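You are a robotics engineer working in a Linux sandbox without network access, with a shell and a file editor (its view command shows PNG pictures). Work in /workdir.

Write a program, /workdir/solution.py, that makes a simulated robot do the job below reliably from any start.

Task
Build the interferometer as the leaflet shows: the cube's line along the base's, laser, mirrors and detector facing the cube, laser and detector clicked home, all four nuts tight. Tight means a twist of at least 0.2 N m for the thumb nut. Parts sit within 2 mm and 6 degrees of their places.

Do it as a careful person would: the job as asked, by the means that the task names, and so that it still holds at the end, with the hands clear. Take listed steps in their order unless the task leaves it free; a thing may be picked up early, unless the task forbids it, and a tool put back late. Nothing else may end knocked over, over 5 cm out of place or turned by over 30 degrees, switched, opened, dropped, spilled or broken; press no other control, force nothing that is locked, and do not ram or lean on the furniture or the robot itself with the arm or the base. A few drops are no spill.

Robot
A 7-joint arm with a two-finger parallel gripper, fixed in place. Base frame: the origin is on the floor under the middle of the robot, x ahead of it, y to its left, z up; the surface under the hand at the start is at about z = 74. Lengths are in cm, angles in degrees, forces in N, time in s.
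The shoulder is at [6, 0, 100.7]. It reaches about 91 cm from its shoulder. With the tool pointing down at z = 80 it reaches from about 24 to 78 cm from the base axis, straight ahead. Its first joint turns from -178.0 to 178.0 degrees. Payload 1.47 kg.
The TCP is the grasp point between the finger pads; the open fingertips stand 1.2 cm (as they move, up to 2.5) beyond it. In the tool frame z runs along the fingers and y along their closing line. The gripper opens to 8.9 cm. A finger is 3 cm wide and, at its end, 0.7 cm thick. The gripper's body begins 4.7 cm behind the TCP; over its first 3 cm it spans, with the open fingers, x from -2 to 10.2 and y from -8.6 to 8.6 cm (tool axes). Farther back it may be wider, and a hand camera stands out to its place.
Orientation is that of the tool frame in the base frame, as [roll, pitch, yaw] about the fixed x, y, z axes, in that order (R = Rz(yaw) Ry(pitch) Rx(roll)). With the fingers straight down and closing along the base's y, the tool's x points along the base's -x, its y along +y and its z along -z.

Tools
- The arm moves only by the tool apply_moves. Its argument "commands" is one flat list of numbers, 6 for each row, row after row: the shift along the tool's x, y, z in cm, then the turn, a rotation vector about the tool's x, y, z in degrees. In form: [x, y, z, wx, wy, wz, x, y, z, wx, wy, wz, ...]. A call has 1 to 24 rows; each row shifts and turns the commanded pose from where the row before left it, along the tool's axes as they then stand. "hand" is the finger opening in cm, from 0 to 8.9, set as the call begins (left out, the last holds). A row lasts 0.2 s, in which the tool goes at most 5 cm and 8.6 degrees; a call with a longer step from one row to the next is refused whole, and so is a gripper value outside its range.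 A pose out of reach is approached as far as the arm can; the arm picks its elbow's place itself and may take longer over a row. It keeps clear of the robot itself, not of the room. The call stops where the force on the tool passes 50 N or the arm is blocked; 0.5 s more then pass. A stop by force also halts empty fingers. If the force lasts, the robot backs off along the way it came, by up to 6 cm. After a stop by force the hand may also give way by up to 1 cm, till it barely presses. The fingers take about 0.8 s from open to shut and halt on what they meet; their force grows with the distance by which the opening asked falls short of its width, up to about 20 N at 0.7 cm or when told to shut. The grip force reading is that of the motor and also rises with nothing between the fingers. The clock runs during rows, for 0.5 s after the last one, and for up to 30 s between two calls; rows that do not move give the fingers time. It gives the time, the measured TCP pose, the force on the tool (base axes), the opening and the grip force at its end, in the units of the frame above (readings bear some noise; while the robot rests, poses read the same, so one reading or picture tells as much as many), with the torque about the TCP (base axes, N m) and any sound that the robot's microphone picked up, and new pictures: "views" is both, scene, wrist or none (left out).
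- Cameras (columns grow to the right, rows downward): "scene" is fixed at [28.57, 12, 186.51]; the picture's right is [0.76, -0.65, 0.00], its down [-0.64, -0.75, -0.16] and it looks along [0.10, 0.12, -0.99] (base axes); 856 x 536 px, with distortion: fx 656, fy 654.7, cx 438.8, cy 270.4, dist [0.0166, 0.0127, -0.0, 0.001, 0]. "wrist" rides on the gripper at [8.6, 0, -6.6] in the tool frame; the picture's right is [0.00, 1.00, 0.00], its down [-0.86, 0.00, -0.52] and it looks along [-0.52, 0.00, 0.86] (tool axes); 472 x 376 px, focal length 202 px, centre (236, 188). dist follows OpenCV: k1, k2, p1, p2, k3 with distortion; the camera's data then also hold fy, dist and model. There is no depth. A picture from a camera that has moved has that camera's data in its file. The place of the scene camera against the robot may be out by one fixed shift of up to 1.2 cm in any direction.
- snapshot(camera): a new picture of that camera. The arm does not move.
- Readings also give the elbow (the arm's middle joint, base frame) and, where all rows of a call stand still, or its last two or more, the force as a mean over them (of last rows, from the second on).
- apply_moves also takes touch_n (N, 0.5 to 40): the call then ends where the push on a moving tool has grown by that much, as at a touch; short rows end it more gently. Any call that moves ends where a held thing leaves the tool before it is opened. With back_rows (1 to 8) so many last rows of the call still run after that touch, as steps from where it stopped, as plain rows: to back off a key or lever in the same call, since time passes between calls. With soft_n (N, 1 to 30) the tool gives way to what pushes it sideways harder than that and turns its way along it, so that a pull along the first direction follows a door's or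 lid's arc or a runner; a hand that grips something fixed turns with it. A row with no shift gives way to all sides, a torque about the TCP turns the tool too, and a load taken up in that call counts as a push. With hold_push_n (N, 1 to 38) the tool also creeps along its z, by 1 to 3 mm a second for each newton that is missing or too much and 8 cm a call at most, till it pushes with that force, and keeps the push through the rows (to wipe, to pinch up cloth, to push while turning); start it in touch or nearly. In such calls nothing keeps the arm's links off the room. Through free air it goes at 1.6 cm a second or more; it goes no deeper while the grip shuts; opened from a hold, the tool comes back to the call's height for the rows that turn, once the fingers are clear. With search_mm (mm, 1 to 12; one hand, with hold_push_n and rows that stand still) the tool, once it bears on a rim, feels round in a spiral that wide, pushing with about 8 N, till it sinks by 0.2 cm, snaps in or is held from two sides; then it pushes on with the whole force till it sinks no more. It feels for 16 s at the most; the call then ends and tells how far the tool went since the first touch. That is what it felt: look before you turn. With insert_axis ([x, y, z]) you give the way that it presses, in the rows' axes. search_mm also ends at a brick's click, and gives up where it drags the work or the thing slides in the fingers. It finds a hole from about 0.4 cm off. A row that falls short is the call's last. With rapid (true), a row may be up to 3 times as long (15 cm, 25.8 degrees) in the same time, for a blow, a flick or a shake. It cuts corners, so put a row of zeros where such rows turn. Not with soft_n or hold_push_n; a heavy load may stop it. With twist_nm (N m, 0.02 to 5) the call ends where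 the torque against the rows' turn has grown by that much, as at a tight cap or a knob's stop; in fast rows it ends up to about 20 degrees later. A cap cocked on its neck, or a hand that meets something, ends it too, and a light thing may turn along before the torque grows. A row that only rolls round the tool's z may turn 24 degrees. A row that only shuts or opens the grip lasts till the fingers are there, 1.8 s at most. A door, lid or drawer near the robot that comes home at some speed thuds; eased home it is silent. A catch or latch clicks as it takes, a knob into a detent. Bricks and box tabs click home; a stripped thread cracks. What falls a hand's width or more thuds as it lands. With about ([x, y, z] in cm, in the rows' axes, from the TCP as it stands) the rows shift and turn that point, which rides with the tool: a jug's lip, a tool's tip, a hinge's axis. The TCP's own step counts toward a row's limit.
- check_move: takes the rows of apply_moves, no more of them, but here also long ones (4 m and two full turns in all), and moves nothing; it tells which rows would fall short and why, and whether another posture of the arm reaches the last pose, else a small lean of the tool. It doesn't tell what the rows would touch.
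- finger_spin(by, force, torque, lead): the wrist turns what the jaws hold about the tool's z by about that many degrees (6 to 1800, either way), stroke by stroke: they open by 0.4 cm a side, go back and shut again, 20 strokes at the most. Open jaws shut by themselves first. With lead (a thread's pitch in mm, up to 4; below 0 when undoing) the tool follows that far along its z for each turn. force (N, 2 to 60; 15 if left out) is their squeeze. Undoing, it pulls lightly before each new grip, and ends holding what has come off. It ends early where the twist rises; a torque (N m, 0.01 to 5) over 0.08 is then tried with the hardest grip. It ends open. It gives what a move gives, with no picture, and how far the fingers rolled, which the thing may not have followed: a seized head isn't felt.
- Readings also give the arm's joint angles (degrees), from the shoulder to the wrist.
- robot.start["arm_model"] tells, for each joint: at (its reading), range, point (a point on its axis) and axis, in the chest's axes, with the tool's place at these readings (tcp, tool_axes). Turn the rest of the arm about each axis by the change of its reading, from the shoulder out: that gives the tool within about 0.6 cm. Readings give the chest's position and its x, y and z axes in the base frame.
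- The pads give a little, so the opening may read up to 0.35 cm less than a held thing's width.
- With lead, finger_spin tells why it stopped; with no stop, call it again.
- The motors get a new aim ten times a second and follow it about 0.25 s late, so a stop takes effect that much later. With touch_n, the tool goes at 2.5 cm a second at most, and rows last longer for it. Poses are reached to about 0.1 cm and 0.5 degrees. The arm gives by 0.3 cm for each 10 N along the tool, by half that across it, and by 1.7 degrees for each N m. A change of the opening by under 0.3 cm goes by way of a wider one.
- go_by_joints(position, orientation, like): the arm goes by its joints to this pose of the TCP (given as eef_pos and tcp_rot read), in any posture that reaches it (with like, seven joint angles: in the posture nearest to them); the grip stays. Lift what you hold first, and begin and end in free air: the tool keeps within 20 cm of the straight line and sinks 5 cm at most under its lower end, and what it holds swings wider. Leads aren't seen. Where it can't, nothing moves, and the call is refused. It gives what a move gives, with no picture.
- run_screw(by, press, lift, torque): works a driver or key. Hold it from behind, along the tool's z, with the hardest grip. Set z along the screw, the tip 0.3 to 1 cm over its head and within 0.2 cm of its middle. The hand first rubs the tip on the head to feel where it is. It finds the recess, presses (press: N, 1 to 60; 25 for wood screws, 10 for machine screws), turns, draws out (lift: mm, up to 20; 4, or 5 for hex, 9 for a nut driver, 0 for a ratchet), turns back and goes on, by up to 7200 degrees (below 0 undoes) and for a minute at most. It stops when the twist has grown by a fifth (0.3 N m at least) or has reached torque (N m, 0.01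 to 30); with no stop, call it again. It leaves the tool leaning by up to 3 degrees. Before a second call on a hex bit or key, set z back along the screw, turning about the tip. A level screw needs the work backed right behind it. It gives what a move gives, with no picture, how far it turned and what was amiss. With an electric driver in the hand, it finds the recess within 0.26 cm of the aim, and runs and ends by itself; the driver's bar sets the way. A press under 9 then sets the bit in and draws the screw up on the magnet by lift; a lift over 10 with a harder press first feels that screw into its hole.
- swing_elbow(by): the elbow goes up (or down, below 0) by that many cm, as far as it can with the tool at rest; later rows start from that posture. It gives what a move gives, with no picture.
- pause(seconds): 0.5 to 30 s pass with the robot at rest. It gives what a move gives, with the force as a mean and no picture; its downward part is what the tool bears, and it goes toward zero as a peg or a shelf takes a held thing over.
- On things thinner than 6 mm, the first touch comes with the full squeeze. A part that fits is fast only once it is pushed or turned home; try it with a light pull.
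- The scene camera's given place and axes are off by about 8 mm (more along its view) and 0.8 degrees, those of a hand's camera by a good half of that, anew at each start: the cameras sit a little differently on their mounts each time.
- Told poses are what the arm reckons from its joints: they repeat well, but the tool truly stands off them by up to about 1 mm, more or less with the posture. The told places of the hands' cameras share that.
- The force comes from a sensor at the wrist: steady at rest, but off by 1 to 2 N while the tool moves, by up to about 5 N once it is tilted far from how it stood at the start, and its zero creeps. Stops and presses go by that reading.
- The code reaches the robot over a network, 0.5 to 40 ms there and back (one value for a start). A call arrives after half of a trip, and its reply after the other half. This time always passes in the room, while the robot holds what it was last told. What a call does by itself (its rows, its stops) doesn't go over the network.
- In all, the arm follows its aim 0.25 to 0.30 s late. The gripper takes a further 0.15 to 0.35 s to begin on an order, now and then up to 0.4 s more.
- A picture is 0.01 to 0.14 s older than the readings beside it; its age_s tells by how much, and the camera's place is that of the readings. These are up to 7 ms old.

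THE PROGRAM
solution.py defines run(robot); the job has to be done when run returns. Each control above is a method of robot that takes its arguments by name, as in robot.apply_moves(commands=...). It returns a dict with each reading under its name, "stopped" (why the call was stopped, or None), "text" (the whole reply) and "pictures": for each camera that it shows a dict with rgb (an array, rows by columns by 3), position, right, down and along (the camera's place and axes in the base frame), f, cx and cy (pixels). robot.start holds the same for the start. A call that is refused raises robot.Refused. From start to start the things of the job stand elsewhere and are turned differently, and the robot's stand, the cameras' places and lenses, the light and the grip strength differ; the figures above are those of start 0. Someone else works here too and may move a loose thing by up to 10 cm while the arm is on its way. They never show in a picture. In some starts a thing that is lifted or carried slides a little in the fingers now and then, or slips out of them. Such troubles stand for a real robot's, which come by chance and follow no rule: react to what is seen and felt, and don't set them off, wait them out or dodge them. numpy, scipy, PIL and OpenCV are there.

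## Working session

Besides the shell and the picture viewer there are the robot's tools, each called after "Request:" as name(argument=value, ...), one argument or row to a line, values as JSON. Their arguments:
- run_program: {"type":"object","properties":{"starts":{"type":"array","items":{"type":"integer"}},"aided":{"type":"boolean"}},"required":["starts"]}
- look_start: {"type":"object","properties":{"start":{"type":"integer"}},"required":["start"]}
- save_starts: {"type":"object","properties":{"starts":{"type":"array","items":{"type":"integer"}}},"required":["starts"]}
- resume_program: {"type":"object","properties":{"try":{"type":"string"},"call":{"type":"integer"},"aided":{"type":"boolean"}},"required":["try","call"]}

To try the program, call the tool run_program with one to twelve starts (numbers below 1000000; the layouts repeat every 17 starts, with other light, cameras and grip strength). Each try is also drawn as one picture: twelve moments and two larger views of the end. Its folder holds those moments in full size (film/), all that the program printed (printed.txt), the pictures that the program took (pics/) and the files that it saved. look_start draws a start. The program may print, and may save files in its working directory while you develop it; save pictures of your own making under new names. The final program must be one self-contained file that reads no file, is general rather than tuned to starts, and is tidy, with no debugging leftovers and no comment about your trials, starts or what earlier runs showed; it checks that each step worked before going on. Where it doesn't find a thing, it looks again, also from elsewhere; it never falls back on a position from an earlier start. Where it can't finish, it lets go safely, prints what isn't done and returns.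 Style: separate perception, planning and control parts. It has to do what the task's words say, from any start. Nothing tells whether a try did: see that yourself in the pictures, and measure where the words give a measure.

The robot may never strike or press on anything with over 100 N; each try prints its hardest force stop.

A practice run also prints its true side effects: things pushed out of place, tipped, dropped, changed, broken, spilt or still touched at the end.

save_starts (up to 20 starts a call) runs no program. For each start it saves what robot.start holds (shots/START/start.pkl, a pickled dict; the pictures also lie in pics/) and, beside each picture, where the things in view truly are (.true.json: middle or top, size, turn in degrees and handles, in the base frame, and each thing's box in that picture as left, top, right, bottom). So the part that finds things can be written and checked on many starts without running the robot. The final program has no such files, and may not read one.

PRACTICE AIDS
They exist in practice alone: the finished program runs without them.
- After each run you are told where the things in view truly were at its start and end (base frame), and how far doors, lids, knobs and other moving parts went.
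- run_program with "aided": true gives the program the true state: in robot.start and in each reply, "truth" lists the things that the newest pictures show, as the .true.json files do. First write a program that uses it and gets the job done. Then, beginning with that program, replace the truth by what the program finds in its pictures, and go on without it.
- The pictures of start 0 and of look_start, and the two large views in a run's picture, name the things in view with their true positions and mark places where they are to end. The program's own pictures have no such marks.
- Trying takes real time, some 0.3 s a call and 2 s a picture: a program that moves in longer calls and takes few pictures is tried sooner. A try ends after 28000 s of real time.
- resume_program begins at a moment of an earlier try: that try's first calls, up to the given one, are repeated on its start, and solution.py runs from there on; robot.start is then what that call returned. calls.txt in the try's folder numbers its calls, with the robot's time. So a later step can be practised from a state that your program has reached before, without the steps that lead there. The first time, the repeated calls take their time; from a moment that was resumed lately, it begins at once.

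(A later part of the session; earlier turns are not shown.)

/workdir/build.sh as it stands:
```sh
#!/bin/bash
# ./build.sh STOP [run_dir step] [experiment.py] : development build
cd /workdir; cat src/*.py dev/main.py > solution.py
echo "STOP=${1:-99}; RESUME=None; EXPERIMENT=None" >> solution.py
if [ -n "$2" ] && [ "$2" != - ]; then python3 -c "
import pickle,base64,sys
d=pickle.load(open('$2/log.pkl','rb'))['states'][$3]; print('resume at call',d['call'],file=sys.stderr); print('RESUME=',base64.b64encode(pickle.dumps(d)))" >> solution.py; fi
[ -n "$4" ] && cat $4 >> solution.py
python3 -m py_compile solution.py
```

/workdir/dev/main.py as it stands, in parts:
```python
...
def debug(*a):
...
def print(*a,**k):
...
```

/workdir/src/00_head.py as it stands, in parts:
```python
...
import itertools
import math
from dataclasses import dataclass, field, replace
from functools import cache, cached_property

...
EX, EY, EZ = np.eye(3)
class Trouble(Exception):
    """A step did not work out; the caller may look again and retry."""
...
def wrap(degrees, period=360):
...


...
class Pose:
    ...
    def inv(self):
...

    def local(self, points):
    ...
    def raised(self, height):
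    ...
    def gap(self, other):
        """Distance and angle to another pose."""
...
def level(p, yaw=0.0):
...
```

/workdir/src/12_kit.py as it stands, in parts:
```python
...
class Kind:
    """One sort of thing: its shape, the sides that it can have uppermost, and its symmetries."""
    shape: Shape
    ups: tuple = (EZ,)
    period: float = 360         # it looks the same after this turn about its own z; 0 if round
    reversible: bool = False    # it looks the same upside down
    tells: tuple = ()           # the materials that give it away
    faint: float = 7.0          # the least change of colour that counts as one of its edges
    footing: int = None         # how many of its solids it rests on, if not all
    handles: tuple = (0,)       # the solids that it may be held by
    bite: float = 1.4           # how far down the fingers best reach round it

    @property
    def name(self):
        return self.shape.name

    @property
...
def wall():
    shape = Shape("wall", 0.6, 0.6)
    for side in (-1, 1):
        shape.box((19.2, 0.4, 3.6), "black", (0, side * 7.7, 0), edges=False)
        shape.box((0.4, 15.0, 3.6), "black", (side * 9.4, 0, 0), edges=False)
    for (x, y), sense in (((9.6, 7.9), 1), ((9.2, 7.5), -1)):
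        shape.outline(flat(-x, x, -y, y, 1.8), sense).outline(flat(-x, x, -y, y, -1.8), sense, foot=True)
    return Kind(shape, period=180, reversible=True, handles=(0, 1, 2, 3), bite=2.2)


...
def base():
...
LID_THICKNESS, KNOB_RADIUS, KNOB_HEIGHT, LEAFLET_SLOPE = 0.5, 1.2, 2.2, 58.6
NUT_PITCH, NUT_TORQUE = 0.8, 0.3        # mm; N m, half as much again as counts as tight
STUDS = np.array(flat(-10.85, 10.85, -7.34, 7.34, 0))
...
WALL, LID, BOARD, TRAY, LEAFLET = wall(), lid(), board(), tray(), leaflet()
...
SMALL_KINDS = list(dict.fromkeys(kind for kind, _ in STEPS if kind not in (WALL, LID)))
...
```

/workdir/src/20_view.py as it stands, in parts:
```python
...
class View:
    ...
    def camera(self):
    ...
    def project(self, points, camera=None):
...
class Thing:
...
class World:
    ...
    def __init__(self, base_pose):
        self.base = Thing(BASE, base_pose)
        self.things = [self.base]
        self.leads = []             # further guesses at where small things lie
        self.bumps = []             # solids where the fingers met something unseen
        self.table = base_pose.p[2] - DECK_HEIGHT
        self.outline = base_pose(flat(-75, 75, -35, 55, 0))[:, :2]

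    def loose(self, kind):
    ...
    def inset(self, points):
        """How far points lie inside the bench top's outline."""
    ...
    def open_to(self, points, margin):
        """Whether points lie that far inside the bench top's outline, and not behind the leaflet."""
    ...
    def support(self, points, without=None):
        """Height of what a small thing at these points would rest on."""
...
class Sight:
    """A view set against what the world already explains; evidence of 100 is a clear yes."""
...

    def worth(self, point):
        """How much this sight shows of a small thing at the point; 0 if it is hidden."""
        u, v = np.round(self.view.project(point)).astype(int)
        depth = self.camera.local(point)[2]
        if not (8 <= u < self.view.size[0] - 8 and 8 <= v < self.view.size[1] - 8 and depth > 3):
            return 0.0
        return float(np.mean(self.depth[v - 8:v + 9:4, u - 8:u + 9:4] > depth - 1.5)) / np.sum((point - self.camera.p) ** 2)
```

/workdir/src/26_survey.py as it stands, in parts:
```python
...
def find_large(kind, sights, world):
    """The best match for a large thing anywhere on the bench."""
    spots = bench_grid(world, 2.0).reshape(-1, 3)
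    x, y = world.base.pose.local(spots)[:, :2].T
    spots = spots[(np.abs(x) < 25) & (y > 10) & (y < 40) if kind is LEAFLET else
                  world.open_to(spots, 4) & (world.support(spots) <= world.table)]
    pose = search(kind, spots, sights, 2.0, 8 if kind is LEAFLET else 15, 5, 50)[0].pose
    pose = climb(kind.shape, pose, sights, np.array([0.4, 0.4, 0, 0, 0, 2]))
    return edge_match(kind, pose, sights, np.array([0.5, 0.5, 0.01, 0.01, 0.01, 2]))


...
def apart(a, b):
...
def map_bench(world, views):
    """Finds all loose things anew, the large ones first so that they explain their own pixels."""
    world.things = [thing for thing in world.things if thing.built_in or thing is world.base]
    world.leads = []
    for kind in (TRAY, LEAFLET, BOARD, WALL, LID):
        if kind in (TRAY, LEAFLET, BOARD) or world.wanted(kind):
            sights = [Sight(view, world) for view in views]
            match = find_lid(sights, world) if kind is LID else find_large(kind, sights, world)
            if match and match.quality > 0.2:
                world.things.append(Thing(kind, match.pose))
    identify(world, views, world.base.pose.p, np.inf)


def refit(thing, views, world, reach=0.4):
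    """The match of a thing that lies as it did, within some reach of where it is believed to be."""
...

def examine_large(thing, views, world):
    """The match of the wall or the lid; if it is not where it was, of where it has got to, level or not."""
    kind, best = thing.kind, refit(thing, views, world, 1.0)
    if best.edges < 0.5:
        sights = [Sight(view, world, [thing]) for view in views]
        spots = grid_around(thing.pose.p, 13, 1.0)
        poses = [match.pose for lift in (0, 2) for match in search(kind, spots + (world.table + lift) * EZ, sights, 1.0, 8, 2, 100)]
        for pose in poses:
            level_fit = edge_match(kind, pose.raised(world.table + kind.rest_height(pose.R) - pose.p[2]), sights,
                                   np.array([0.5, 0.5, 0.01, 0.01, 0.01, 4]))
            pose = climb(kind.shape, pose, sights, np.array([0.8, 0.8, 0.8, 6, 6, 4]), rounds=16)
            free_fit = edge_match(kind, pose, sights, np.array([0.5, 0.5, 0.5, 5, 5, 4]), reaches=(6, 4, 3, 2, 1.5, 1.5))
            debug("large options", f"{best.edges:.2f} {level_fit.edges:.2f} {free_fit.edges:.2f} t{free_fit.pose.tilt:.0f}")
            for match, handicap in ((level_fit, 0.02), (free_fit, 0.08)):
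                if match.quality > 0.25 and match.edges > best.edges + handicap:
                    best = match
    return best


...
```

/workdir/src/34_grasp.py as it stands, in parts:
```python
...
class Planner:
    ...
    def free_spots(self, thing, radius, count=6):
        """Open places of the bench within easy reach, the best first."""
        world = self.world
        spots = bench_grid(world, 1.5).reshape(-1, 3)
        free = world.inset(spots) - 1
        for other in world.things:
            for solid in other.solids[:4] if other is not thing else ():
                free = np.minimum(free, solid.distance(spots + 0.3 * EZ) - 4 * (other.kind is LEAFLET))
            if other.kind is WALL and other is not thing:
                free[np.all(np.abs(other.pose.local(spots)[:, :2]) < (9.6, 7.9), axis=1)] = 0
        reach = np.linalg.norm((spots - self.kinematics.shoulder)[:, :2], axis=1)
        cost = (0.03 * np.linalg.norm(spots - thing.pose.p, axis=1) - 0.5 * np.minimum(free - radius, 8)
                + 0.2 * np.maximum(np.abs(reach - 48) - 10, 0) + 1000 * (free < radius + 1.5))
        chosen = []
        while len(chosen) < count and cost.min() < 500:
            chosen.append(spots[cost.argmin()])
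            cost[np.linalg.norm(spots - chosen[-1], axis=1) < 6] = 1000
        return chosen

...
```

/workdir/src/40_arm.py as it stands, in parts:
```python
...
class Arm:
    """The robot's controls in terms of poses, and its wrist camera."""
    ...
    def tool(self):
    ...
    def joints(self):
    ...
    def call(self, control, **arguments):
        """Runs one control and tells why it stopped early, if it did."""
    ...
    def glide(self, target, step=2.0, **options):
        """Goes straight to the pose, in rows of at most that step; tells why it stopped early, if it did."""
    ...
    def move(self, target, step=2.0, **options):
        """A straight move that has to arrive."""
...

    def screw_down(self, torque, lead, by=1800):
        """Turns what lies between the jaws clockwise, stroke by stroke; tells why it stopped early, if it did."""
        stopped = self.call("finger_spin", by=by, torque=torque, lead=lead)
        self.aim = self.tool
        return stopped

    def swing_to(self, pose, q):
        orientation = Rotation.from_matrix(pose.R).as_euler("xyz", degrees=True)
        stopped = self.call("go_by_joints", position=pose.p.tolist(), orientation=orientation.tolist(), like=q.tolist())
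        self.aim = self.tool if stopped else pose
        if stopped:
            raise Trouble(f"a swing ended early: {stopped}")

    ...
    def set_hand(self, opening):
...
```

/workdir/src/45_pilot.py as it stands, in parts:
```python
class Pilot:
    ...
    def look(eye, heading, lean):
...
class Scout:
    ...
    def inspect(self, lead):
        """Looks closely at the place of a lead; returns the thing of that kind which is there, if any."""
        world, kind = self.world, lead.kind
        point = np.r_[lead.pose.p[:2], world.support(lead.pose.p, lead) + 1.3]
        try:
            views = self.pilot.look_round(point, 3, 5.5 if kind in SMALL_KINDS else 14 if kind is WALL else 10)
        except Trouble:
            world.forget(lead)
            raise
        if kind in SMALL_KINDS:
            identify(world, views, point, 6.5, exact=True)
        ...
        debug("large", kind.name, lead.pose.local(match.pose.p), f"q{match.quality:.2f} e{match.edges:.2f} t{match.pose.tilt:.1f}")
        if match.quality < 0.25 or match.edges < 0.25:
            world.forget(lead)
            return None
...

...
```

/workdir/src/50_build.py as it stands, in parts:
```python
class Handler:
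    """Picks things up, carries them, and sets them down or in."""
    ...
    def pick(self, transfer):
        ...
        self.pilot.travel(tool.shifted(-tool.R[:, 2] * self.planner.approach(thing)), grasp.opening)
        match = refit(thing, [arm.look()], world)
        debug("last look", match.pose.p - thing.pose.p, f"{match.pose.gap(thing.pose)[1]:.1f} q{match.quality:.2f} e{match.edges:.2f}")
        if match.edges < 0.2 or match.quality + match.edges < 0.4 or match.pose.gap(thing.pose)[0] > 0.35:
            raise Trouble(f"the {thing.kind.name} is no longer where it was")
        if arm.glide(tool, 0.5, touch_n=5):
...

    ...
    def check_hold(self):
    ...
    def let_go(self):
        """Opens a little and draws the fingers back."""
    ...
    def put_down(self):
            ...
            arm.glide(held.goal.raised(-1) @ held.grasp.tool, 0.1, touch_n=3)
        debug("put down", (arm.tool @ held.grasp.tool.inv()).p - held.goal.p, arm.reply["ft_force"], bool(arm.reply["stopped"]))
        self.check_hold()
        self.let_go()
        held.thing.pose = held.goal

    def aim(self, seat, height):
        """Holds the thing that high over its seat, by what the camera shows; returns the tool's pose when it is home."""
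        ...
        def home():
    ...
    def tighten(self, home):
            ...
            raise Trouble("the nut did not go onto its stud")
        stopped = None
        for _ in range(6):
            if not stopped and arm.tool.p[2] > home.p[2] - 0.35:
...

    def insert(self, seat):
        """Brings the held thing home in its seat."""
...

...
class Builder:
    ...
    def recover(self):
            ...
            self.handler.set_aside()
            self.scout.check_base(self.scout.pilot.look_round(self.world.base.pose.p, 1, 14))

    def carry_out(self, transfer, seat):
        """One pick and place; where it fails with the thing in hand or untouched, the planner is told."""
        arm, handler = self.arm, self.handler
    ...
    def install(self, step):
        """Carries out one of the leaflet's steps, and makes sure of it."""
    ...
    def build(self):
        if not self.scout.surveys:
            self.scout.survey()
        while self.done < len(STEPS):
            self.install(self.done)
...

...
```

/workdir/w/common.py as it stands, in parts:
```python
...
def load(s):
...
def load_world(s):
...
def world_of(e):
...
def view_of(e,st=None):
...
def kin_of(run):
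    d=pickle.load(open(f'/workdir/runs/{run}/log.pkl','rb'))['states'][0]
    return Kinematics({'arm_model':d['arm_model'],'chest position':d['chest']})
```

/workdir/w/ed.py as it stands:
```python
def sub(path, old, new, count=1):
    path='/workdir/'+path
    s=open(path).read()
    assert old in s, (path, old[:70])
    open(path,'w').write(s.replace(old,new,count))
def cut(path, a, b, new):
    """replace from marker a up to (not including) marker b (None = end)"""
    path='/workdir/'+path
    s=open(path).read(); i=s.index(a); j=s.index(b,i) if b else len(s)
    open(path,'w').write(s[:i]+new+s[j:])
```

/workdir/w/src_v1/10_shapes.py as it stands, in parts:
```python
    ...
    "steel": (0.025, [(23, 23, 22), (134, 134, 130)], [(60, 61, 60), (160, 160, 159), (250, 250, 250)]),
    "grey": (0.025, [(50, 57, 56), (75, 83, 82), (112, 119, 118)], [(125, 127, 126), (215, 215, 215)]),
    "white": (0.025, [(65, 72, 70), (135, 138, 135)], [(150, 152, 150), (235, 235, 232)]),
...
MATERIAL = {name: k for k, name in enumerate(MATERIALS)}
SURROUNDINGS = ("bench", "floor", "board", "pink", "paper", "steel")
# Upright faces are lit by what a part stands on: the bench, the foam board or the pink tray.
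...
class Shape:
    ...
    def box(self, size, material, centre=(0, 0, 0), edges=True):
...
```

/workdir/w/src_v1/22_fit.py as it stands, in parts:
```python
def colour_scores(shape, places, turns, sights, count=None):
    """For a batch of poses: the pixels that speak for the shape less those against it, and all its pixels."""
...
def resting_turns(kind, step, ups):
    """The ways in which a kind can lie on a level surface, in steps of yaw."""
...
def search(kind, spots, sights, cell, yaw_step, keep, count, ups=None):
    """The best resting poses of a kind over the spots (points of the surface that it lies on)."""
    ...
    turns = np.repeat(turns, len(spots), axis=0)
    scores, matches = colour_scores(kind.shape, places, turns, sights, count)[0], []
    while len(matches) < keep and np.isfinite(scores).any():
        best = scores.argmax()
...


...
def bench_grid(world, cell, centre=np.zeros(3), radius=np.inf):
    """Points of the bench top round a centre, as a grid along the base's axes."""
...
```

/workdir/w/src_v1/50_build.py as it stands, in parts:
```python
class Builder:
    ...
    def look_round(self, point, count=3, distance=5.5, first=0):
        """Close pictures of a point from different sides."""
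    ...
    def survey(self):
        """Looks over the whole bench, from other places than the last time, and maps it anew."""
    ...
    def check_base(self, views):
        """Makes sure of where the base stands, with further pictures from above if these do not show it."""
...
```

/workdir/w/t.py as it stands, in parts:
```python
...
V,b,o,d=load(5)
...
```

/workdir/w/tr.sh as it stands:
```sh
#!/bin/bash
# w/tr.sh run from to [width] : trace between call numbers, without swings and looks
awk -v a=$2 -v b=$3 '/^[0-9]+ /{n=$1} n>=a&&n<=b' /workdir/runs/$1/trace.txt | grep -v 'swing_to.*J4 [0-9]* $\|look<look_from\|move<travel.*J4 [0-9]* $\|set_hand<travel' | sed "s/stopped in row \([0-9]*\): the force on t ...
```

View /workdir/w/m.png

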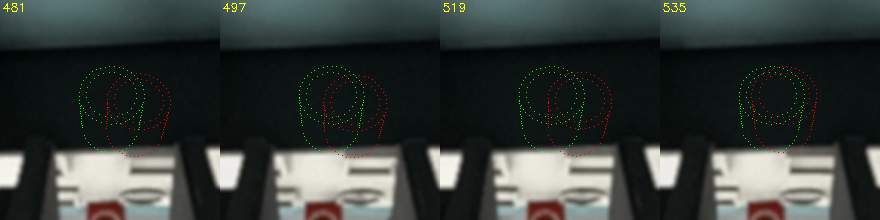

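```bash
cd /workdir && PYTHONPATH=w python3 - <<'E'
from ed import *
sub('src/10_shapes.py','''    "grey": (0.025,''','''    "soot": (0.04, [(8, 12, 11), (21, 27, 26), (40, 49, 48)], [(24, 27, 26), (72, 74, 72)]),
    "grey": (0.025,''')
sub('src/10_shapes.py','"paper", "steel")','"paper", "steel", "soot")')
sub('src/12_kit.py','''shape.box((19.2, 0.4, 3.6), "black"''','''shape.box((19.2, 0.4, 3.6), "soot"''')
sub('src/12_kit.py','''shape.box((0.4, 15.0, 3.6), "black"''','''shape.box((0.4, 15.0, 3.6), "soot"''')
sub('src/22_fit.py','''    scores, matches = colour_scores(kind.shape, places, turns, sights, count)[0], []
''','''    (scores, seen), matches = colour_scores(kind.shape, places, turns, sights, count), []
    if kind is WALL:        # it is so thin that even the nearest pose may miss most of it
        scores = (scores - 300) / (seen + 300)
''')
sub('src/26_survey.py','''    pose = search(kind, spots, sights, 2.0, 8 if kind is LEAFLET else 15, 5, 50)[0].pose
''','''    pose = search(kind, spots, sights, 2.0, 15 if kind in (TRAY, BOARD) else 8, 5, 50)[0].pose
''')
E
cat >> w/t1.py <<'E'
E
cat > w/t1.py <<'E'
def trial(name,views,W):
    W.things=[W.base]; out=[]
    for kind in (TRAY, LEAFLET, BOARD, WALL):
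        sights=[Sight(v,W) for v in views]; t=time.time()
        m=find_large(kind,sights,W)
        if kind is WALL:
            spots = bench_grid(W, 2.0).reshape(-1, 3); spots=spots[W.open_to(spots, 4) & (W.support(spots) <= W.table)]
            turns = resting_turns(kind, 8, kind.ups); places=np.tile(spots+1.8*EZ,(len(turns),1)); turns=np.repeat(turns,len(spots),0)
            sc,se=colour_scores(kind.shape,places,turns,sights,50); sc=(sc-300)/(se+300); near=np.linalg.norm(places-m.pose.p,axis=1)<5
            out.append(f'{kind.name} {m.pose.p} q{m.quality:.2f} e{m.edges:.2f} coarse {sc[near].max():.2f} other {sc[~near].max():.2f} {time.time()-t:.1f}s')
        W.things.append(Thing(kind,m.pose))
    print(name,*out)
for run in sys.argv[1:]:
    if run.isdigit():
        V,W=load_world(int(run)); trial(run,V['survey'],W); continue
    D=pickle.load(open(f'/workdir/runs/{run}/log.pkl','rb')); L,S=D['log'],D['states']
    sv=[e for e in L if e['call']<=S[0]['call']][-11:]
    trial(run,[view_of(e,S[0]) for e in sv],world_of(dict(state=S[0])))
E
(w/mk.sh w/t1.py 015_start40 015_start37 015_start38 015_start41 013_start17 0 1 2 3 4 5 6 7 8 > w/o1.txt 2>&1 &  w/mk.sh w/t1.py 013_start20 013_start21 013_start22 013_start23 013_start24 9 10 11 12 13 14 15 16 > w/o2.txt 2>&1; wait); cat w/o1.txt w/o2.txt | cut -c1-150
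```

```text
015_start40 wall [65.21 29.59 75.75] q0.29 e0.32 coarse -0.07 other -0.26 0.6s
015_start37 wall [61.79 24.68 75.77] q0.70 e0.46 coarse 0.49 other 0.04 0.6s
015_start38 wall [81.58 30.8  75.78] q0.67 e0.45 coarse 0.58 other 0.65 0.6s
015_start41 wall [44.41 72.74 75.77] q0.66 e0.47 coarse 0.44 other 0.27 0.6s
013_start17 wall [37.4  52.98 75.78] q0.36 e0.56 coarse 0.01 other -0.31 0.5s
0 wall [37.6  52.96 75.74] q0.44 e0.40 coarse 0.09 other -0.27 0.6s
1 wall [40.69 66.21 75.78] q0.48 e0.40 coarse 0.37 other -0.01 0.6s
2 wall [31.45 63.67 75.69] q0.53 e0.52 coarse 0.43 other -0.28 0.7s
3 wall [61.89 24.51 75.74] q0.51 e0.45 coarse 0.23 other 0.16 0.6s
4 wall [81.42 30.82 75.79] q0.66 e0.48 coarse 0.47 other 0.76 0.6s
5 wall [32.51 62.95 75.8 ] q0.44 e0.37 coarse 0.13 other -0.35 0.6s
6 wall [65.18 29.62 75.7 ] q0.49 e0.51 coarse 0.15 other -0.26 0.6s
7 wall [44.23 72.89 75.75] q0.70 e0.47 coarse 0.51 other 0.18 0.6s
8 wall [61.63 27.07 75.76] q0.49 e0.37 coarse 0.44 other 0.30 0.7s
013_start20 wall [61.87 24.6  75.79] q0.55 e0.36 coarse 0.32 other 0.07 0.7s
013_start21 wall [81.46 30.68 75.79] q0.74 e0.53 coarse 0.56 other 0.78 0.6s
013_start22 wall [32.45 62.79 75.69] q0.30 e0.36 coarse 0.07 other -0.40 0.6s
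013_start23 wall [65.04 29.59 75.8 ] q0.48 e0.57 coarse 0.18 other -0.18 0.7s
013_start24 wall [44.17 72.87 75.79] q0.60 e0.52 coarse 0.34 other 0.16 0.6s
9 wall [38.1  50.74 75.77] q0.41 e0.41 coarse 0.19 other -0.32 0.6s
10 wall [28.17 64.29 75.79] q0.42 e0.40 coarse 0.14 other -0.22 0.7s
11 wall [29.15 65.28 75.74] q0.55 e0.46 coarse 0.31 other -0.27 0.6s
12 wall [31.84 56.56 75.77] q0.47 e0.54 coarse 0.31 other -0.31 0.6s
13 wall [30.77 49.55 75.76] q0.51 e0.48 coarse 0.32 other -0.28 0.7s
14 wall [28.18 61.26 75.77] q0.54 e0.52 coarse 0.22 other -0.26 0.8s
15 wall [24.83 55.71 75.73] q0.47 e0.37 coarse 0.33 other -0.25 0.6s
16 wall [36.51 72.38 75.76] q0.53 e0.44 coarse 0.40 other -0.05 0.5s
```

```bash
cd /workdir && PYTHONPATH=w python3 - <<'E'
from ed import *
sub('src/26_survey.py','15 if kind in (TRAY, BOARD) else 8, 5, 50)','15 if kind in (TRAY, BOARD) else 8, 12, 80)')
sub('src/12_kit.py','''    footing: int = None ''','''    doubt: float = 0.22         # the least quality of a true match, for the large things
    footing: int = None ''')
sub('src/12_kit.py','reversible=True, handles=(0, 1, 2, 3), bite=2.2)','reversible=True, doubt=0.05, handles=(0, 1, 2, 3), bite=2.2)')
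sub('src/26_survey.py','if match and match.quality > 0.2:','if match and match.quality > kind.doubt:')
sub('src/26_survey.py','if match.quality > 0.25 and match.edges > best.edges','if match.quality > kind.doubt and match.edges > best.edges')
sub('src/45_pilot.py','if match.quality < 0.25 or match.edges < 0.25:','if match.quality < kind.doubt or match.edges < 0.2:')
cut('src/20_view.py','    def worth(self, point):',None,'''    def shows(self, point):
        """How much of a small thing at the point is in view, from 0 to 1."""
        u, v = np.round(self.view.project(point)).astype(int)
        depth = self.camera.local(point)[2]
        if not (8 <= u < self.view.size[0] - 8 and 8 <= v < self.view.size[1] - 8 and depth > 3):
            return 0.0
        return float(np.mean(self.depth[v - 8:v + 9:4, u - 8:u + 9:4] > depth - 1.5))

    def worth(self, point):
        """The same, weighted by how large the thing appears."""
        return self.shows(point) / np.sum((point - self.camera.p) ** 2)
''')
sub('src/26_survey.py','''def examine_large(''','''def still_there(thing, view, world):
    """Whether a view agrees with where a thing is believed to lie; one in which it would be hidden does."""
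    if thing.kind in SMALL_KINDS and Sight(view, world, [thing]).shows(thing.pose.p) < 0.5:
        return True
    match = refit(thing, [view], world)
    debug("last look", match.pose.p - thing.pose.p, f"{match.pose.gap(thing.pose)[1]:.1f} q{match.quality:.2f} e{match.edges:.2f}")
    return match.edges > 0.2 and match.quality + match.edges > 0.3 and match.pose.gap(thing.pose)[0] < 0.35


def examine_large(''')
cut('src/50_build.py','        match = refit(thing, [arm.look()], world)','            raise Trouble(f"the {thing.kind.name} is no longer','''        if not still_there(thing, arm.look(), world):
''')
E
grep -n "nut" runs/015_start38/trace.txt | grep -v match | head -0; awk '/==== step 16/{f=1} f' runs/015_start38/trace.txt | grep "spun\|screw_down\|PRINT\|====\|nut lowered" | sed 's/, /,/g' | cut -c1-330 | head -50
```

```text
   # ==== step 16 nut t 1406 real 1287
   # nut lowered [ 0.01 -0.02  0.58]
836 1510 screw_down<tighten<insert {'by': 1800,'torque': 0.3,'lead': 0.8} 0 [54.17,10.81,82.51] e [-0.01,-0.05,-0.28] [0.6,1.4,-159.3] F [-0.1,0.2,0.24] [-0.01,-0.05,0.0] w 3.64 J4 120 fingers rolled: 1100.0 | strokes: 7
   # spun [-0.01 -0.05  0.3 ] None
837 1572 screw_down<tighten<insert {'by': 1800,'torque': 0.3,'lead': 0.8} 0 [54.16,10.77,82.28] e [-0.01,-0.04,-0.23] [-0.6,-0.0,0.6] F [-0.36,0.34,0.14] [-0.01,-0.08,0.0] w 3.72 J4 120 fingers rolled: 900.0 | strokes: 6
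   # spun [-0.02 -0.09  0.07] None
838 1628 screw_down<tighten<insert {'by': 1800,'torque': 0.3,'lead': 0.8} 0 [54.09,10.8,82.12] e [-0.07,0.03,-0.16] [0.4,-0.1,24.6] F [-0.4,0.5,0.5] [-0.07,-0.1,-0.05] w 2.47 J4 116 fingers rolled: 219.0 | strokes: 7 | stopped: the arm has no room for the strokes
   # spun [-0.09 -0.06 -0.09] the arm has no room for the strokes
   # PRINT Trying again: the nut did not come tight: the arm has no room for the strokes.
   # PRINT Trying again: the nut could not be lifted.
   # nut lowered [-0.06 -0.05  0.07]
863 1724 screw_down<tighten<insert {'by': 1800,'torque': 0.3,'lead': 0.8} 0 [54.1,10.83,82.17] e [-0.05,0.03,-0.11] [-0.2,0.0,-145.5] F [-0.46,0.54,0.63] [-0.07,-0.11,0.02] w 3.77 J4 122 fingers rolled: 533.0 | strokes: 5 | stopped: the twist at the wrist rose to the torque asked for
   # spun [-0.08 -0.03 -0.04] the twist at the wrist rose to the torque asked for
   # ==== step 17 nut t 1736 real 1621
   # nut lowered [-0.03 -0.02  0.99]
898 1843 screw_down<tighten<insert {'by': 1800,'torque': 0.3,'lead': 0.8} 0 [68.81,-10.71,82.97] e [0.06,0.02,-0.33] [-0.8,0.6,170.3] F [-0.56,0.0,0.76] [0.0,-0.1,0.03] w 3.77 J4 81 fingers rolled: 1070.0 | strokes: 7
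   # spun [-0.06  0.08  0.26] None
899 1906 screw_down<tighten<insert {'by': 1800,'torque': 0.3,'lead': 0.8} 0 [68.86,-10.74,82.64] e [0.05,-0.03,-0.33] [-0.1,0.6,0.6] F [-0.33,0.19,0.87] [-0.04,-0.08,0.04] w 3.77 J4 80 fingers rolled: 900.0 | strokes: 6
   # spun [-0.01  0.05 -0.07] None
900 1966 screw_down<tighten<insert {'by': 1800,'torque': 0.3,'lead': 0.8} 0 [68.86,-10.64,82.58] e [0.0,0.1,-0.06] [0.4,0.1,-65.7] F [-0.55,0.24,0.37] [-0.02,-0.12,0.04] w 3.77 J4 81 fingers rolled: 462.0 | strokes: 7 | stopped: the twist at the wrist rose to the torque asked for
   # spun [-0.01  0.15 -0.13] the twist at the wrist rose to the torque asked for
   # ==== step 18 nut t 1982 real 1889
   # nut lowered [-0.01  0.02  0.68]
933 2083 screw_down<tighten<insert {'by': 1800,'torque': 0.3,'lead': 0.8} 0 [54.18,-10.8,82.53] e [0.0,0.02,-0.36] [0.3,-0.5,160.3] F [-0.72,-0.11,1.01] [0.02,-0.11,0.04] w 3.72 J4 122 fingers rolled: 1060.0 | strokes: 7
   # spun [0.   0.02 0.32] None
934 2146 screw_down<tighten<insert {'by': 1800,'torque': 0.3,'lead': 0.8} 0 [54.16,-10.79,82.22] e [-0.02,0.01,-0.31] [0.6,-0.2,30.3] F [-1.11,0.08,0.91] [-0.02,-0.18,0.04] w 3.72 J4 122 fingers rolled: 930.0 | strokes: 6
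   # spun [-0.02  0.03  0.01] None
935 2202 screw_down<tighten<insert {'by': 1800,'torque': 0.3,'lead': 0.8} 0 [54.12,-10.78,82.08] e [-0.04,0.01,-0.14] [-0.4,0.1,-44.9] F [-1.42,0.07,1.04] [0.02,-0.24,0.04] w 3.59 J4 122 fingers rolled: 271.0 | strokes: 7 | stopped: the twist at the wrist rose to the torque asked for
   # spun [-0.06  0.04 -0.13] the twist at the wrist rose to the torque asked for
   # ==== step 19 nut t 2214 real 2127
   # nut lowered [-0.04 -0.05  0.72]
1002 2375 screw_down<tighten<insert {'by': 1800,'torque': 0.3,'lead': 0.8} 0 [68.68,10.85,82.64] e [-0.05,-0.05,-0.29] [-0.3,0.6,-179.3] F [-1.35,0.0,0.87] [0.01,-0.26,0.04] w 3.77 J4 82 fingers rolled: 1080.0 | strokes: 7
   # spun [-0.05 -0.05  0.43] None
1003 2437 screw_down<tighten<insert {'by': 1800,'torque': 0.3,'lead': 0.8} 0 [68.64,10.91,82.48] e [-0.04,0.06,-0.16] [0.8,-0.2,0.5] F [-1.48,0.0,0.87] [0.02,-0.2,0.03] w 3.77 J4 82 fingers rolled: 900.0 | strokes: 6
   # spun [-0.09  0.01  0.27] None
1004 2508 screw_down<tighten<insert {'by': 1800,'torque': 0.3,'lead': 0.8} 0 [68.66,10.88,82.32] e [0.02,-0.03,-0.16] [-0.0,-0.1,-133.8] F [-1.77,0.18,0.89] [-0.02,-0.27,0.03] w 3.77 J4 83 fingers rolled: 459.0 | strokes: 8
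   # spun [-0.07 -0.02  0.11] None
1005 2528 screw_down<tighten<insert {'by': 1800,'torque': 0.3,'lead': 0.8} 0 [68.64,10.86,82.13] e [-0.02,-0.02,-0.19] [0.1,-0.1,129.3] F [-1.61,-0.29,0.68] [0.06,-0.25,0.03] w 3.72 J4 83 fingers rolled: 90.0 | strokes: 3 | stopped: it turns too hard,or the strokes slip,at about 0.28 N m
   # spun [-0.09 -0.04 -0.08] it turns too hard,or the strokes slip,at about 0.28 N m
   # PRINT Trying again: the nut did not come tight: it turns too hard,or the strokes slip,at about 0.28 N m.
   # PRINT Trying again: the nut could not be lifted.
   # nut lowered [-0.09 -0.05  0.06]
1026 2622 screw_down<tighten<insert {'by': 1800,'torque': 0.3,'lead': 0.8} 0 [68.69,10.96,82.2] e [0.05,0.07,-0.07] [-0.2,-0.3,78.9] F [-1.53,-0.5,0.83] [0.11,-0.27,0.03] w 3.72 J4 82 fingers rolled: 397.0 | strokes: 8 | stopped: it turns too hard,or the strokes slip,at about 0.28 N m
   # spun [-0.04  0.06 -0.01] it turns too hard,or the strokes slip,at about 0.28 N m
   # PRINT Trying again: the nut did not come tight: it turns too hard,or the strokes slip,at about 0.28 N m.
   # PRINT Trying again: the nut could not be lifted.
   # nut lowered [-0.18  0.03  0.11]
1047 2708 screw_down<tighten<insert {'by': 1800,'torque': 0.3,'lead': 0.8} 0 [68.57,10.94,82.12] e [0.03,-0.01,-0.19] [-0.1,-0.0,153.6] F [-1.2,-0.75,0.98] [0.11,-0.21,0.03] w 3.72 J4 83 fingers rolled: 510.0 | strokes: 8 | stopped: the twist at the wrist rose to the torque asked for
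   # spun [-0.16  0.04 -0.09] the twist at the wrist rose to the torque asked for
   # ==== end done 20 t 2723 real 2979
```

```bash
cd /workdir && for r in runs/01[35]_start*; do echo -n "$r: "; grep "# closed" $r/trace.txt | awk '{print $5}' | sort -n | awk '{a[NR]=$1} END{printf "%s ", a[int(NR/2)]}'; grep -c "slip,\|strokes slip" $r/trace.txt; done; w/tr.sh 015_start41 536 562 200 | grep -v "# match\|# hand" | head -40;  w/tr.sh 015_start38 132 145 200 | head -20; sed -n 1,90p src/30_kin.py
```

```text
runs/013_start17: 28.0 0
runs/013_start20: 27.9 0
runs/013_start21: 27.9 0
runs/013_start22: 27.8 0
runs/013_start23: 20.8 0
runs/013_start24: 27.8 0
runs/015_start37: 21.7 0
runs/015_start38: 27.9 6
runs/015_start40: 20.6 0
runs/015_start41: 27.8 0
   # large wall [-0.04  0.03  0.  ] q0.39 e0.58 t0.0
   # plan wall True lean 34 t0 w0.4/1.4 m-0.15 [-0.17  7.7   2.87]
542 856 glide<move<travel {'touch_n': 10} 8 [37.47,74.77,87.48] e [-1.64,-4.11,5.52] [-0.1,0.1,0.1] F [0.7,0.7,0.1] [-0.09,0.07,-0.03] w 1.36 J4 24 out of reach,approached as far as the arm can: row 4
   # PRINT Trying again: a move ended early: the pose is out of reach.
   # large wall [-0. -0.  0.] q0.38 e0.58 t0.0
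   # plan wall True lean 24 t0 w0.4/1.4 m0.25 [0.2 7.7 2.2]
554 880 glide<move<travel {'touch_n': 10} 12 [36.89,71.81,91.58] e [-3.12,-7.45,9.95] [0.2,0,0] F [0.7,0.6,0] [-0.08,0.11,-0.01] w 1.44 J4 22 out of reach,approached as far as the arm can: row 4 (row 
   # PRINT Trying again: a move ended early: the pose is out of reach.
   # large wall [0.01 0.01 0.  ] q0.38 e0.55 t0.0
   # plan wall False lean 24 t0 w0.4/1.4 m1.04 [-9.4 -0.6  1.9]
132 227 glide<put_down<carry_out {'touch_n': 3} 5 [45.93,9.65,78.52] e [-0.02,0,0.01] [0,-0.1,0.1] F [-0.3,-0.1,-0.1] [0.01,-0.05,0.01] w 2.6 J4 151 
133 230 glide<put_down<carry_out {'touch_n': 3} 21 [45.96,9.66,77.45] e [0.01,0.01,1.04] [0,0,0.1] F [-0.2,-0.3,0] [0.05,-0.08,0.01] w 2.6 J4 151 TOUCH12
   # put down [0.01 0.01 0.04] [-0.2,-0.3,0] True
134 232 set_hand<let_go<put_down {'hand': 3.3} 1 [45.96,9.66,77.45] e [0.01,0.01,0] [0,0,0.1] F [-0.4,-0.26,-0.03] [0.01,-0.07,0.01] w 3.28 J4 151 
135 233 glide<move<back_off  4 [45.57,9.54,79.43] e [-0.02,-0.01,0.02] [0.0,0,0] F [-0.3,0.2,-0.5] [-0.03,-0.08,0] w 3.28 J4 152 
136 234 glide<back_off<let_go  1 [45.12,9.41,81.38] e [-0.1,-0.02,0.01] [0.0,0,0] F [-0.2,-0.2,-0.3] [0.03,-0.05,0.01] w 3.28 J4 152 
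   # match mirror [ -9.97 -14.86  -0.77] t78 q0.56 e0.50 w5.26 ['cartridge 2.25'] False
   # plan mirror False lean 30 t78 w2.6/3.6 m-0.36 [ 1.94 -0.    1.67]
   # PRINT Trying again: no clear way for the arm.


# ======================================================================================
# Planning
# ======================================================================================

class Kinematics:
    """Forward and inverse kinematics from the robot's own description of its joints."""

    LIMIT_MARGIN = 4.0

    def __init__(self, start):
        model = start["arm_model"]
        self.at = np.array(model["at"], float)
        self.low, self.high = np.array(model["range"], float).T
        chest = np.array(start["chest position"], float)
        self.points = np.array(model["point"], float) + chest
        self.axes = unit(model["axis"])
        self.cross = np.array([np.cross(np.eye(3), a) for a in self.axes])
        self.tool = Pose(np.array(model["tcp"]) + chest,
                         Rotation.from_matrix(np.array(model["tool_axes"]).T).as_matrix())
        self.shoulder = self.points[0]

    def forward(self, q):
        """The tool's pose, and each joint's point and axis."""
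        a = np.radians(q - self.at)[:, None, None]
        turns = np.eye(3) + np.sin(a) * self.cross + (1 - np.cos(a)) * self.cross @ self.cross
        R, t = np.eye(3), np.zeros(3)
        points, axes = np.empty((7, 3)), np.empty((7, 3))
        for j in range(7):
            points[j], axes[j] = R @ self.points[j] + t, R @ self.axes[j]
            R = R @ turns[j]
            t = points[j] - R @ self.points[j]
        return Pose(t, R) @ self.tool, points, axes

    def descend(self, pose, q):
        """Joint angles near q that reach the pose, or None."""
        q = np.array(q, float)
        ease = np.array([1, 1, 0.35, 1, 1, 1, 1])
        last = np.inf
        for step in range(60):
            tool, points, axes = self.forward(q)
            error = np.r_[pose.p - tool.p, 30 * Rotation.from_matrix(pose.R @ tool.R.T).as_rotvec()]
            size = np.linalg.norm(error)
            if size < 0.02:
                return q
            if step > 8 and size > 0.97 * last:
                return None
            last = size
            J = np.vstack([np.cross(axes, tool.p - points).T, 30 * axes.T]) * ease
            move = np.degrees(ease * (J.T @ np.linalg.solve(J @ J.T + np.eye(6), error)))
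            q = np.clip(q + move * min(1, 25 / np.abs(move).max()),
                        self.low + self.LIMIT_MARGIN, self.high - self.LIMIT_MARGIN)
        return None

    def posture(self, pose, roll_room=6.0):
        """Elbow-up joint angles for the pose, with room left for the wrist to roll; else None."""
        wrist = pose.p - 15 * pose.R[:, 2] - self.shoulder
        if np.linalg.norm(wrist) > 78:
            return None
        azimuth = bearing(wrist)
        seed = np.array([azimuth, 20, 0, 90, 0, 70, 0.0])
        flange = self.forward(seed)[0].R
        rolled = flange.T @ swing(pose.R[:, 2], flange[:, 2]) @ pose.R
        seed[6] = np.clip(bearing(rolled[:, 0]), -160, 160)
        q = self.descend(pose, seed)
        if q is None or abs(q[6]) > self.high[6] - roll_room or abs(q[2]) > 30 or self.stretched(q):
            return None
        return q

    @staticmethod
    def stretched(q):
        """Whether the elbow is too straight for the arm to follow small moves."""
        return q[3] < 30 + min(abs(q[4]), 30) / 2

    def camera_at(self, eye, R):
        """A tool pose with these axes that has the camera as near the point as the arm reaches, and its joint angles."""
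        outward = unit((eye - self.shoulder) * (1, 1, 0)) * np.sign(apart(eye, self.shoulder) - 50)
        for back in range(0, 24, 2):
            tool = Pose(eye - back * outward - R @ CAMERA_SEAT, R)
            q = self.posture(tool)
            if q is not None:
                return tool, q
        return None, None

    def azimuth(self, point):
        return bearing(np.asarray(point) - self.shoulder)
```

```bash
cd /workdir && PYTHONPATH=w python3 - <<'E'
from ed import *
sub('src/00_head.py','import math\n','import math\nimport re\n')
cut('src/40_arm.py','    def screw_down(','    def swing_to(','''    def screw_down(self, torque, lead):
        """Turns what lies between the jaws clockwise for a while; returns the twist that ended it, or 0."""
        stopped = self.call("finger_spin", by=1800, torque=torque, lead=lead) or ""
        self.aim = self.tool
        felt = re.search(r"at about ([0-9.]+) N m", stopped)
        return torque if "rose to the torque" in stopped else float(felt[1]) if felt else 0.0

    def roll_back(self, pose, wrist):
        """Goes to a pose on the tool's own axis, rolling the way that brings the last joint back to that angle."""
        self.move(self.aim @ level((0, 0, 0), (wrist - self.joints[6]) / 2), 2.5)
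        self.move(pose, 2.5)

''')
cut('src/50_build.py','        stopped = None\n        for _ in range(6):','    def insert(','''        wrist, twists = arm.joints[6], []
        for _ in range(8):
            twists.append(arm.screw_down(NUT_TORQUE, NUT_PITCH))
            debug("spun", arm.tool.p - home.p, twists[-1], arm.reply["joint angles"])
            if twists[-1] >= 1.2 * TIGHT or sum(twist >= TIGHT for twist in twists) == 3:
                return
            if arm.reply["stopped"] or arm.tool.p[2] < home.p[2] or apart(arm.tool.p, home.p) > 0.12:
                arm.set_hand(arm.held.grasp.width + 1.2)
                arm.roll_back(home.raised(max(arm.tool.p[2] - home.p[2], 0)), wrist)
        raise Trouble("the nut did not come tight")

''')
sub('src/12_kit.py','NUT_PITCH, NUT_TORQUE = 0.8, 0.3        # mm; N m, half as much again as counts as tight','''NUT_PITCH = 0.8                         # mm
TIGHT, NUT_TORQUE = 0.2, 0.3            # N m: what counts as tight, and what the nuts are turned to''')
cut('src/50_build.py','        debug("put down"','        self.let_go()\n        held.thing.pose = held.goal','''        early = (arm.tool @ held.grasp.tool.inv()).p[2] - held.goal.p[2]
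        debug("put down", (arm.tool @ held.grasp.tool.inv()).p - held.goal.p, arm.reply["ft_force"], bool(arm.reply["stopped"]))
        self.check_hold()
        if early > 0.7 and len(self.world.taken) < 3:
            self.world.taken.append(held.goal.p)
            raise Trouble(f"something is in the way where the {held.thing.kind.name} was to be set down")
''')
sub('src/20_view.py','''        self.table = base_pose''','''        self.taken = []             # places that seemed free but were not, since the bench was last mapped
        self.table = base_pose''')
sub('src/26_survey.py','    world.leads = []\n','    world.leads, world.taken = [], []\n')
sub('src/34_grasp.py','''        free = world.inset(spots) - 1
''','''        free = np.min([world.inset(spots) - 1] + [np.linalg.norm(spots - p, axis=1) - 10 for p in world.taken], axis=0)
''')
sub('src/50_build.py','''            self.scout.check_base(self.scout.pilot.look_round(self.world.base.pose.p, 1, 14))
''','''            self.scout.check_base(self.scout.pilot.look_round(self.world.base.pose.p, 1, 14))
        if self.world.taken:
            self.scout.survey()
''')
sub('src/50_build.py','''        if not self.scout.surveys:
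            self.scout.survey()
''','''        while self.scout.surveys < 2 and not all(self.world.loose(kind) for kind in (WALL, LID, LEAFLET)):
            self.scout.survey()
''')
E
sed -n '/def tighten/,/def insert/p' src/50_build.py | head -5; cat > dev/exp_nut.py <<'E'
def EXPERIMENT(b):
    global NUT_TORQUE
    arm=b.arm; t0=Handler.tighten
    def tighten(s,home):
        wrist=arm.joints[6]; t0(s,home)
        arm.set_hand(3.7); arm.roll_back(home,wrist); arm.call('pause',seconds=1); z=arm.reply['wrist_torque'][2]
        arm.set_hand(0)
        for sense in ((-1,) if b.done==16 else (1,-1)):
            out=[]; y0=arm.tool.yaw
            for k in range(14):
                arm.glide(arm.aim@level((0,0,0),sense*1.5),1.0); out.append(f"{wrap(arm.tool.yaw-y0):.0f}:{arm.reply['wrist_torque'][2]-z:.2f}")
            debug('! curve',NUT_TORQUE,sense,' '.join(out))
            arm.set_hand(3.7); arm.roll_back(home,wrist); arm.set_hand(0)
        debug('! again',arm.screw_down(0.3,0.8),arm.reply['text'][-120:].replace('\n','|'))
    Handler.tighten=tighten
    b.install(16); b.done=17; NUT_TORQUE=0.25; b.install(17)
E
./build.sh 99 runs/015_start38 16 dev/exp_nut.py
```

```text
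    def tighten(self, home):
        """Sets the held nut on its thread and runs it down till it is tight."""
        arm = self.arm
        arm.glide(home.raised(-0.25), 0.1, touch_n=3)
        debug("nut lowered", arm.tool.p - home.p)resume at call 811
```

```bash
cd /workdir && PYTHONPATH=w python3 - <<'E'
from ed import *
sub('src/50_build.py','not all(self.world.loose(kind) for kind in (WALL, LID, LEAFLET))','not {WALL, LID, LEAFLET} <= {thing.kind for thing in self.world.things}')
E
./build.sh 99 runs/015_start38 16 dev/exp_nut.py
```

```text
resume at call 811
```

Request:
resume_program(
  try="015_start38",
  call=811,
)

```text
start 38: the program ran to its end; ended at 1959 s after 141 calls; force stops 0; side effects: none; picture: runs/016_start38/film.png
truly, at the start (base frame, cm): beam splitter cube middle [45.1, 12.5, 75.1], turned 125.0 degrees; aperture slide middle [39.8, 23.3, 75.4], turned -11.0 degrees; lens slide middle [39.8, 35.6, 75.4], turned 135.0 degrees; mirror mount middle [60.1, 26.1, 74.9], turned 70.0 degrees; mirror mount middle [45.4, 6.3, 75.4], turned 131.0 degrees; wave plate slide middle [58.4, 48.9, 75.4], turned 90.0 degrees; filter slide middle [45.5, 49.2, 75.4], turned 4.0 degrees; drying cartridge middle [41.8, 20.9, 75.1], turned 84.0 degrees; housing wall middle [81.4, 30.7, 75.8], turned 3.0 degrees; clear lid middle [68.6, -26.7, 75.3], turned -91.0 degrees; corner sleeve middle [47.5, -7.0, 75.8], turned 67.0 degrees; corner sleeve middle [73.6, 2.3, 75.8], turned 34.0 degrees; corner sleeve middle [50.8, -32.6, 76.2], turned -121.0 degrees; corner sleeve middle [63.0, -45.3, 75.8], turned -83.0 degrees; laser module middle [52.3, 48.9, 75.3], turned -132.0 degrees; detector module middle [73.7, 7.3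, 75.4], turned 37.0 degrees
truly, at the end (base frame, cm): beam splitter cube middle [61.5, -2.6, 76.9], turned -90.0 degrees; aperture slide middle [61.5, 4.0, 77.2], turned -90.0 degrees; lens slide middle [61.5, 1.4, 77.2], turned -90.0 degrees; mirror mount middle [67.5, -2.6, 77.2], turned 0.0 degrees; mirror mount middle [61.5, -7.6, 77.2], turned -90.0 degrees; wave plate slide middle [63.9, -2.6, 76.9], turned 0.0 degrees; filter slide middle [58.2, -2.6, 77.2], turned 0.0 degrees; drying cartridge middle [66.2, 5.5, 77.1], turned -41.0 degrees; housing wall middle [61.5, 0.0, 77.2], turned 90.0 degrees; clear lid middle [61.6, 0.0, 80.4], turned -90.0 degrees; corner sleeve middle [54.2, 10.8, 77.2], turned 168.0 degrees; corner sleeve middle [54.2, -10.8, 77.2], turned 54.0 degrees; corner sleeve middle [68.8, 10.8, 77.2], turned -53.0 degrees; corner sleeve middle [68.8, -10.8, 77.2], turned -92.0 degrees; laser module middle [61.5, 7.2, 77.2], turned -90.0 degrees; detector module middle [55.6, -2.6, 77.2], turned -90.0 degrees
[859] ! curve 0.3 -1 1:-0.06 3:-0.10 4:-0.13 6:-0.18 7:-0.18 8:-0.22 10:-0.18 12:-0.17 13:-0.14 15:-0.14 16:-0.15 18:-0.09 19:-0.13 21:-0.10
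[864] ! again 0.3 .0, 0.0], [0.0, 0.0, 1.0]]|fingers rolled: 205.0|strokes: 4|stopped: the twist at the wrist rose to the torque asked for
[920] ! curve 0.25 1 -1:0.19 -2:0.16 -4:0.15 -6:0.13 -7:0.12 -9:0.11 -10:0.09 -12:0.07 -13:0.01 -15:0.04 -16:0.11 -18:0.13 -19:0.20 -20:0.20
[938] ! curve 0.25 -1 1:-0.11 3:-0.06 4:-0.08 6:-0.06 7:-0.01 9:-0.06 10:-0.11 12:-0.16 13:-0.17 15:-0.22 16:-0.24 18:-0.23 19:-0.18 20:-0.17
[943] ! again 0.3 1.0, 0.0], [0.0, 0.0, 1.0]]|fingers rolled: 10.0|strokes: 2|stopped: the twist at the wrist rose to the torque asked for
[952] ==== end done 17 t 1960 real 1600
```

```bash
cd /workdir; grep "spun\|screw_down" runs/016_start38/trace.txt | sed 's/, /,/g' | cut -c1-260; cat > dev/exp_nut.py <<'E'
def EXPERIMENT(b):
    arm=b.arm; t0=Handler.tighten; s0=Arm.screw_down
    def true_nut():
        arm.call('apply_moves',commands=[0]*6,views='wrist')
        es=[e for e in arm.reply.get('truth',[]) if 'nut' in str(e.get('name'))]
        return min(es,key=lambda e:apart(np.array(e['centre']),arm.tool.p)) if es else {'centre':[0,0,0],'yaw':None,'all':str(arm.reply.get('truth'))[:300]}
    def spin(s,*a):
        r=s0(s,*a); txt=s.reply['text'].split('fingers rolled')[-1].replace('\n','|')[:60]; e=true_nut(); debug('! spin',r,txt,e['centre'][2],e.get('yaw')); return r
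    Arm.screw_down=spin
    def tighten(s,home):
        wrist=arm.joints[6]; t0(s,home); debug('! entry',str(true_nut())[:400])
        for k in range(2):
            arm.set_hand(3.7); arm.roll_back(home,wrist); arm.screw_down(0.3,0.8)
        arm.set_hand(3.7); arm.roll_back(home,wrist); arm.call('pause',seconds=1); z=arm.reply['wrist_torque'][2]
        arm.set_hand(0); out=[]; y0=arm.tool.yaw
        for k in range(12):
            arm.glide(arm.aim@level((0,0,0),-3),1.0); out.append(f"{wrap(arm.tool.yaw-y0):.0f}:{arm.reply['wrist_torque'][2]-z:.2f}:{true_nut().get('yaw')}")
        debug('! undo',' '.join(out))
        arm.set_hand(3.7); arm.roll_back(home,wrist); arm.screw_down(0.3,0.8)
    Handler.tighten=tighten
    b.install(16)
E
./build.sh 99 runs/015_start38 16 dev/exp_nut.py
```

```text
838 1508 screw_down<tighten<tighten {'by': 1800,'torque': 0.3,'lead': 0.8} 0 [54.18,10.83,82.5] e [0.02,0.02,-0.37] [0.8,-0.1,-159.0] F [-0.16,-0.04,0.82] [0.03,-0.08,0.0] w 3.72 J4 120 fingers rolled: 1100.0 | strokes: 7
   # spun [-0.01 -0.02  0.29] 0.0 [67.2,29.1,-58.1,120.1,33.4,48.9,175.3]
839 1571 screw_down<tighten<tighten {'by': 1800,'torque': 0.3,'lead': 0.8} 0 [54.2,10.82,82.23] e [0.02,-0.01,-0.27] [-0.4,-0.7,-9.4] F [-0.16,0.1,-0.44] [0.0,-0.03,0.0] w 3.72 J4 122 fingers rolled: 890.0 | strokes: 6
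   # spun [ 0.01 -0.03  0.02] 0.0 [50.6,20.5,-39.4,122.1,19.7,42.9,175.2]
840 1626 screw_down<tighten<tighten {'by': 1800,'torque': 0.3,'lead': 0.8} 0 [54.19,10.91,82.11] e [-0.01,0.09,-0.12] [0.0,0.4,-70.4] F [-0.44,0.49,0.39] [-0.05,-0.09,0.01] w 3.72 J4 122 fingers rolled: 247.0 | strokes: 7 | stopped: it turns too hard,or the st
   # spun [-0.    0.06 -0.1 ] 0.29 [33.7,17.5,-21.6,122.2,9.9,41.7,111.9]
864 1679 screw_down<tighten<insert {'by': 1800,'torque': 0.3,'lead': 0.8} 0 [54.2,10.79,82.07] e [0.01,-0.06,-0.14] [-0.1,0.2,91.1] F [-0.53,0.36,0.59] [-0.04,-0.06,0.02] w 3.72 J4 122 fingers rolled: 205.0 | strokes: 4 | stopped: the twist at the wrist rose t
899 1798 screw_down<tighten<tighten {'by': 1800,'torque': 0.25,'lead': 0.8} 0 [68.82,-10.77,83.01] e [0.03,0.0,-0.36] [-1.3,-0.8,170.1] F [-0.33,0.18,0.76] [-0.07,-0.07,0.03] w 3.77 J4 79 fingers rolled: 1070.0 | strokes: 7
   # spun [-0.05  0.03  0.3 ] 0.0 [12.7,46.6,-32.7,78.7,26.5,63.7,160.6]
900 1861 screw_down<tighten<tighten {'by': 1800,'torque': 0.25,'lead': 0.8} 0 [68.81,-10.81,82.85] e [-0.01,-0.04,-0.16] [-1.1,-0.2,0.8] F [-0.41,0.03,0.91] [-0.05,-0.1,0.03] w 3.77 J4 79 fingers rolled: 900.0 | strokes: 6
   # spun [-0.06 -0.01  0.14] 0.0 [12.1,46.5,-32.4,78.9,27.5,63.6,160.4]
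901 1896 screw_down<tighten<tighten {'by': 1800,'torque': 0.25,'lead': 0.8} 0 [68.84,-10.78,82.8] e [0.03,0.03,-0.05] [-0.8,0.8,-150.7] F [-0.41,0.42,0.84] [-0.04,-0.09,0.03] w 3.77 J4 79 fingers rolled: 205.0 | strokes: 4 | stopped: the twist at the wrist ros
   # spun [-0.03  0.02  0.09] 0.25 [-6.3,42.4,-5.3,78.9,5.5,60.6,21.8]
943 1945 screw_down<tighten<insert {'by': 1800,'torque': 0.3,'lead': 0.8} 0 [68.86,-10.83,82.71] e [-0.01,-0.03,-0.0] [0.0,-0.2,20.2] F [-0.47,0.18,0.75] [-0.03,-0.11,0.04] w 3.77 J4 81 fingers rolled: 10.0 | strokes: 2 | stopped: the twist at the wrist rose tresume at call 811
```

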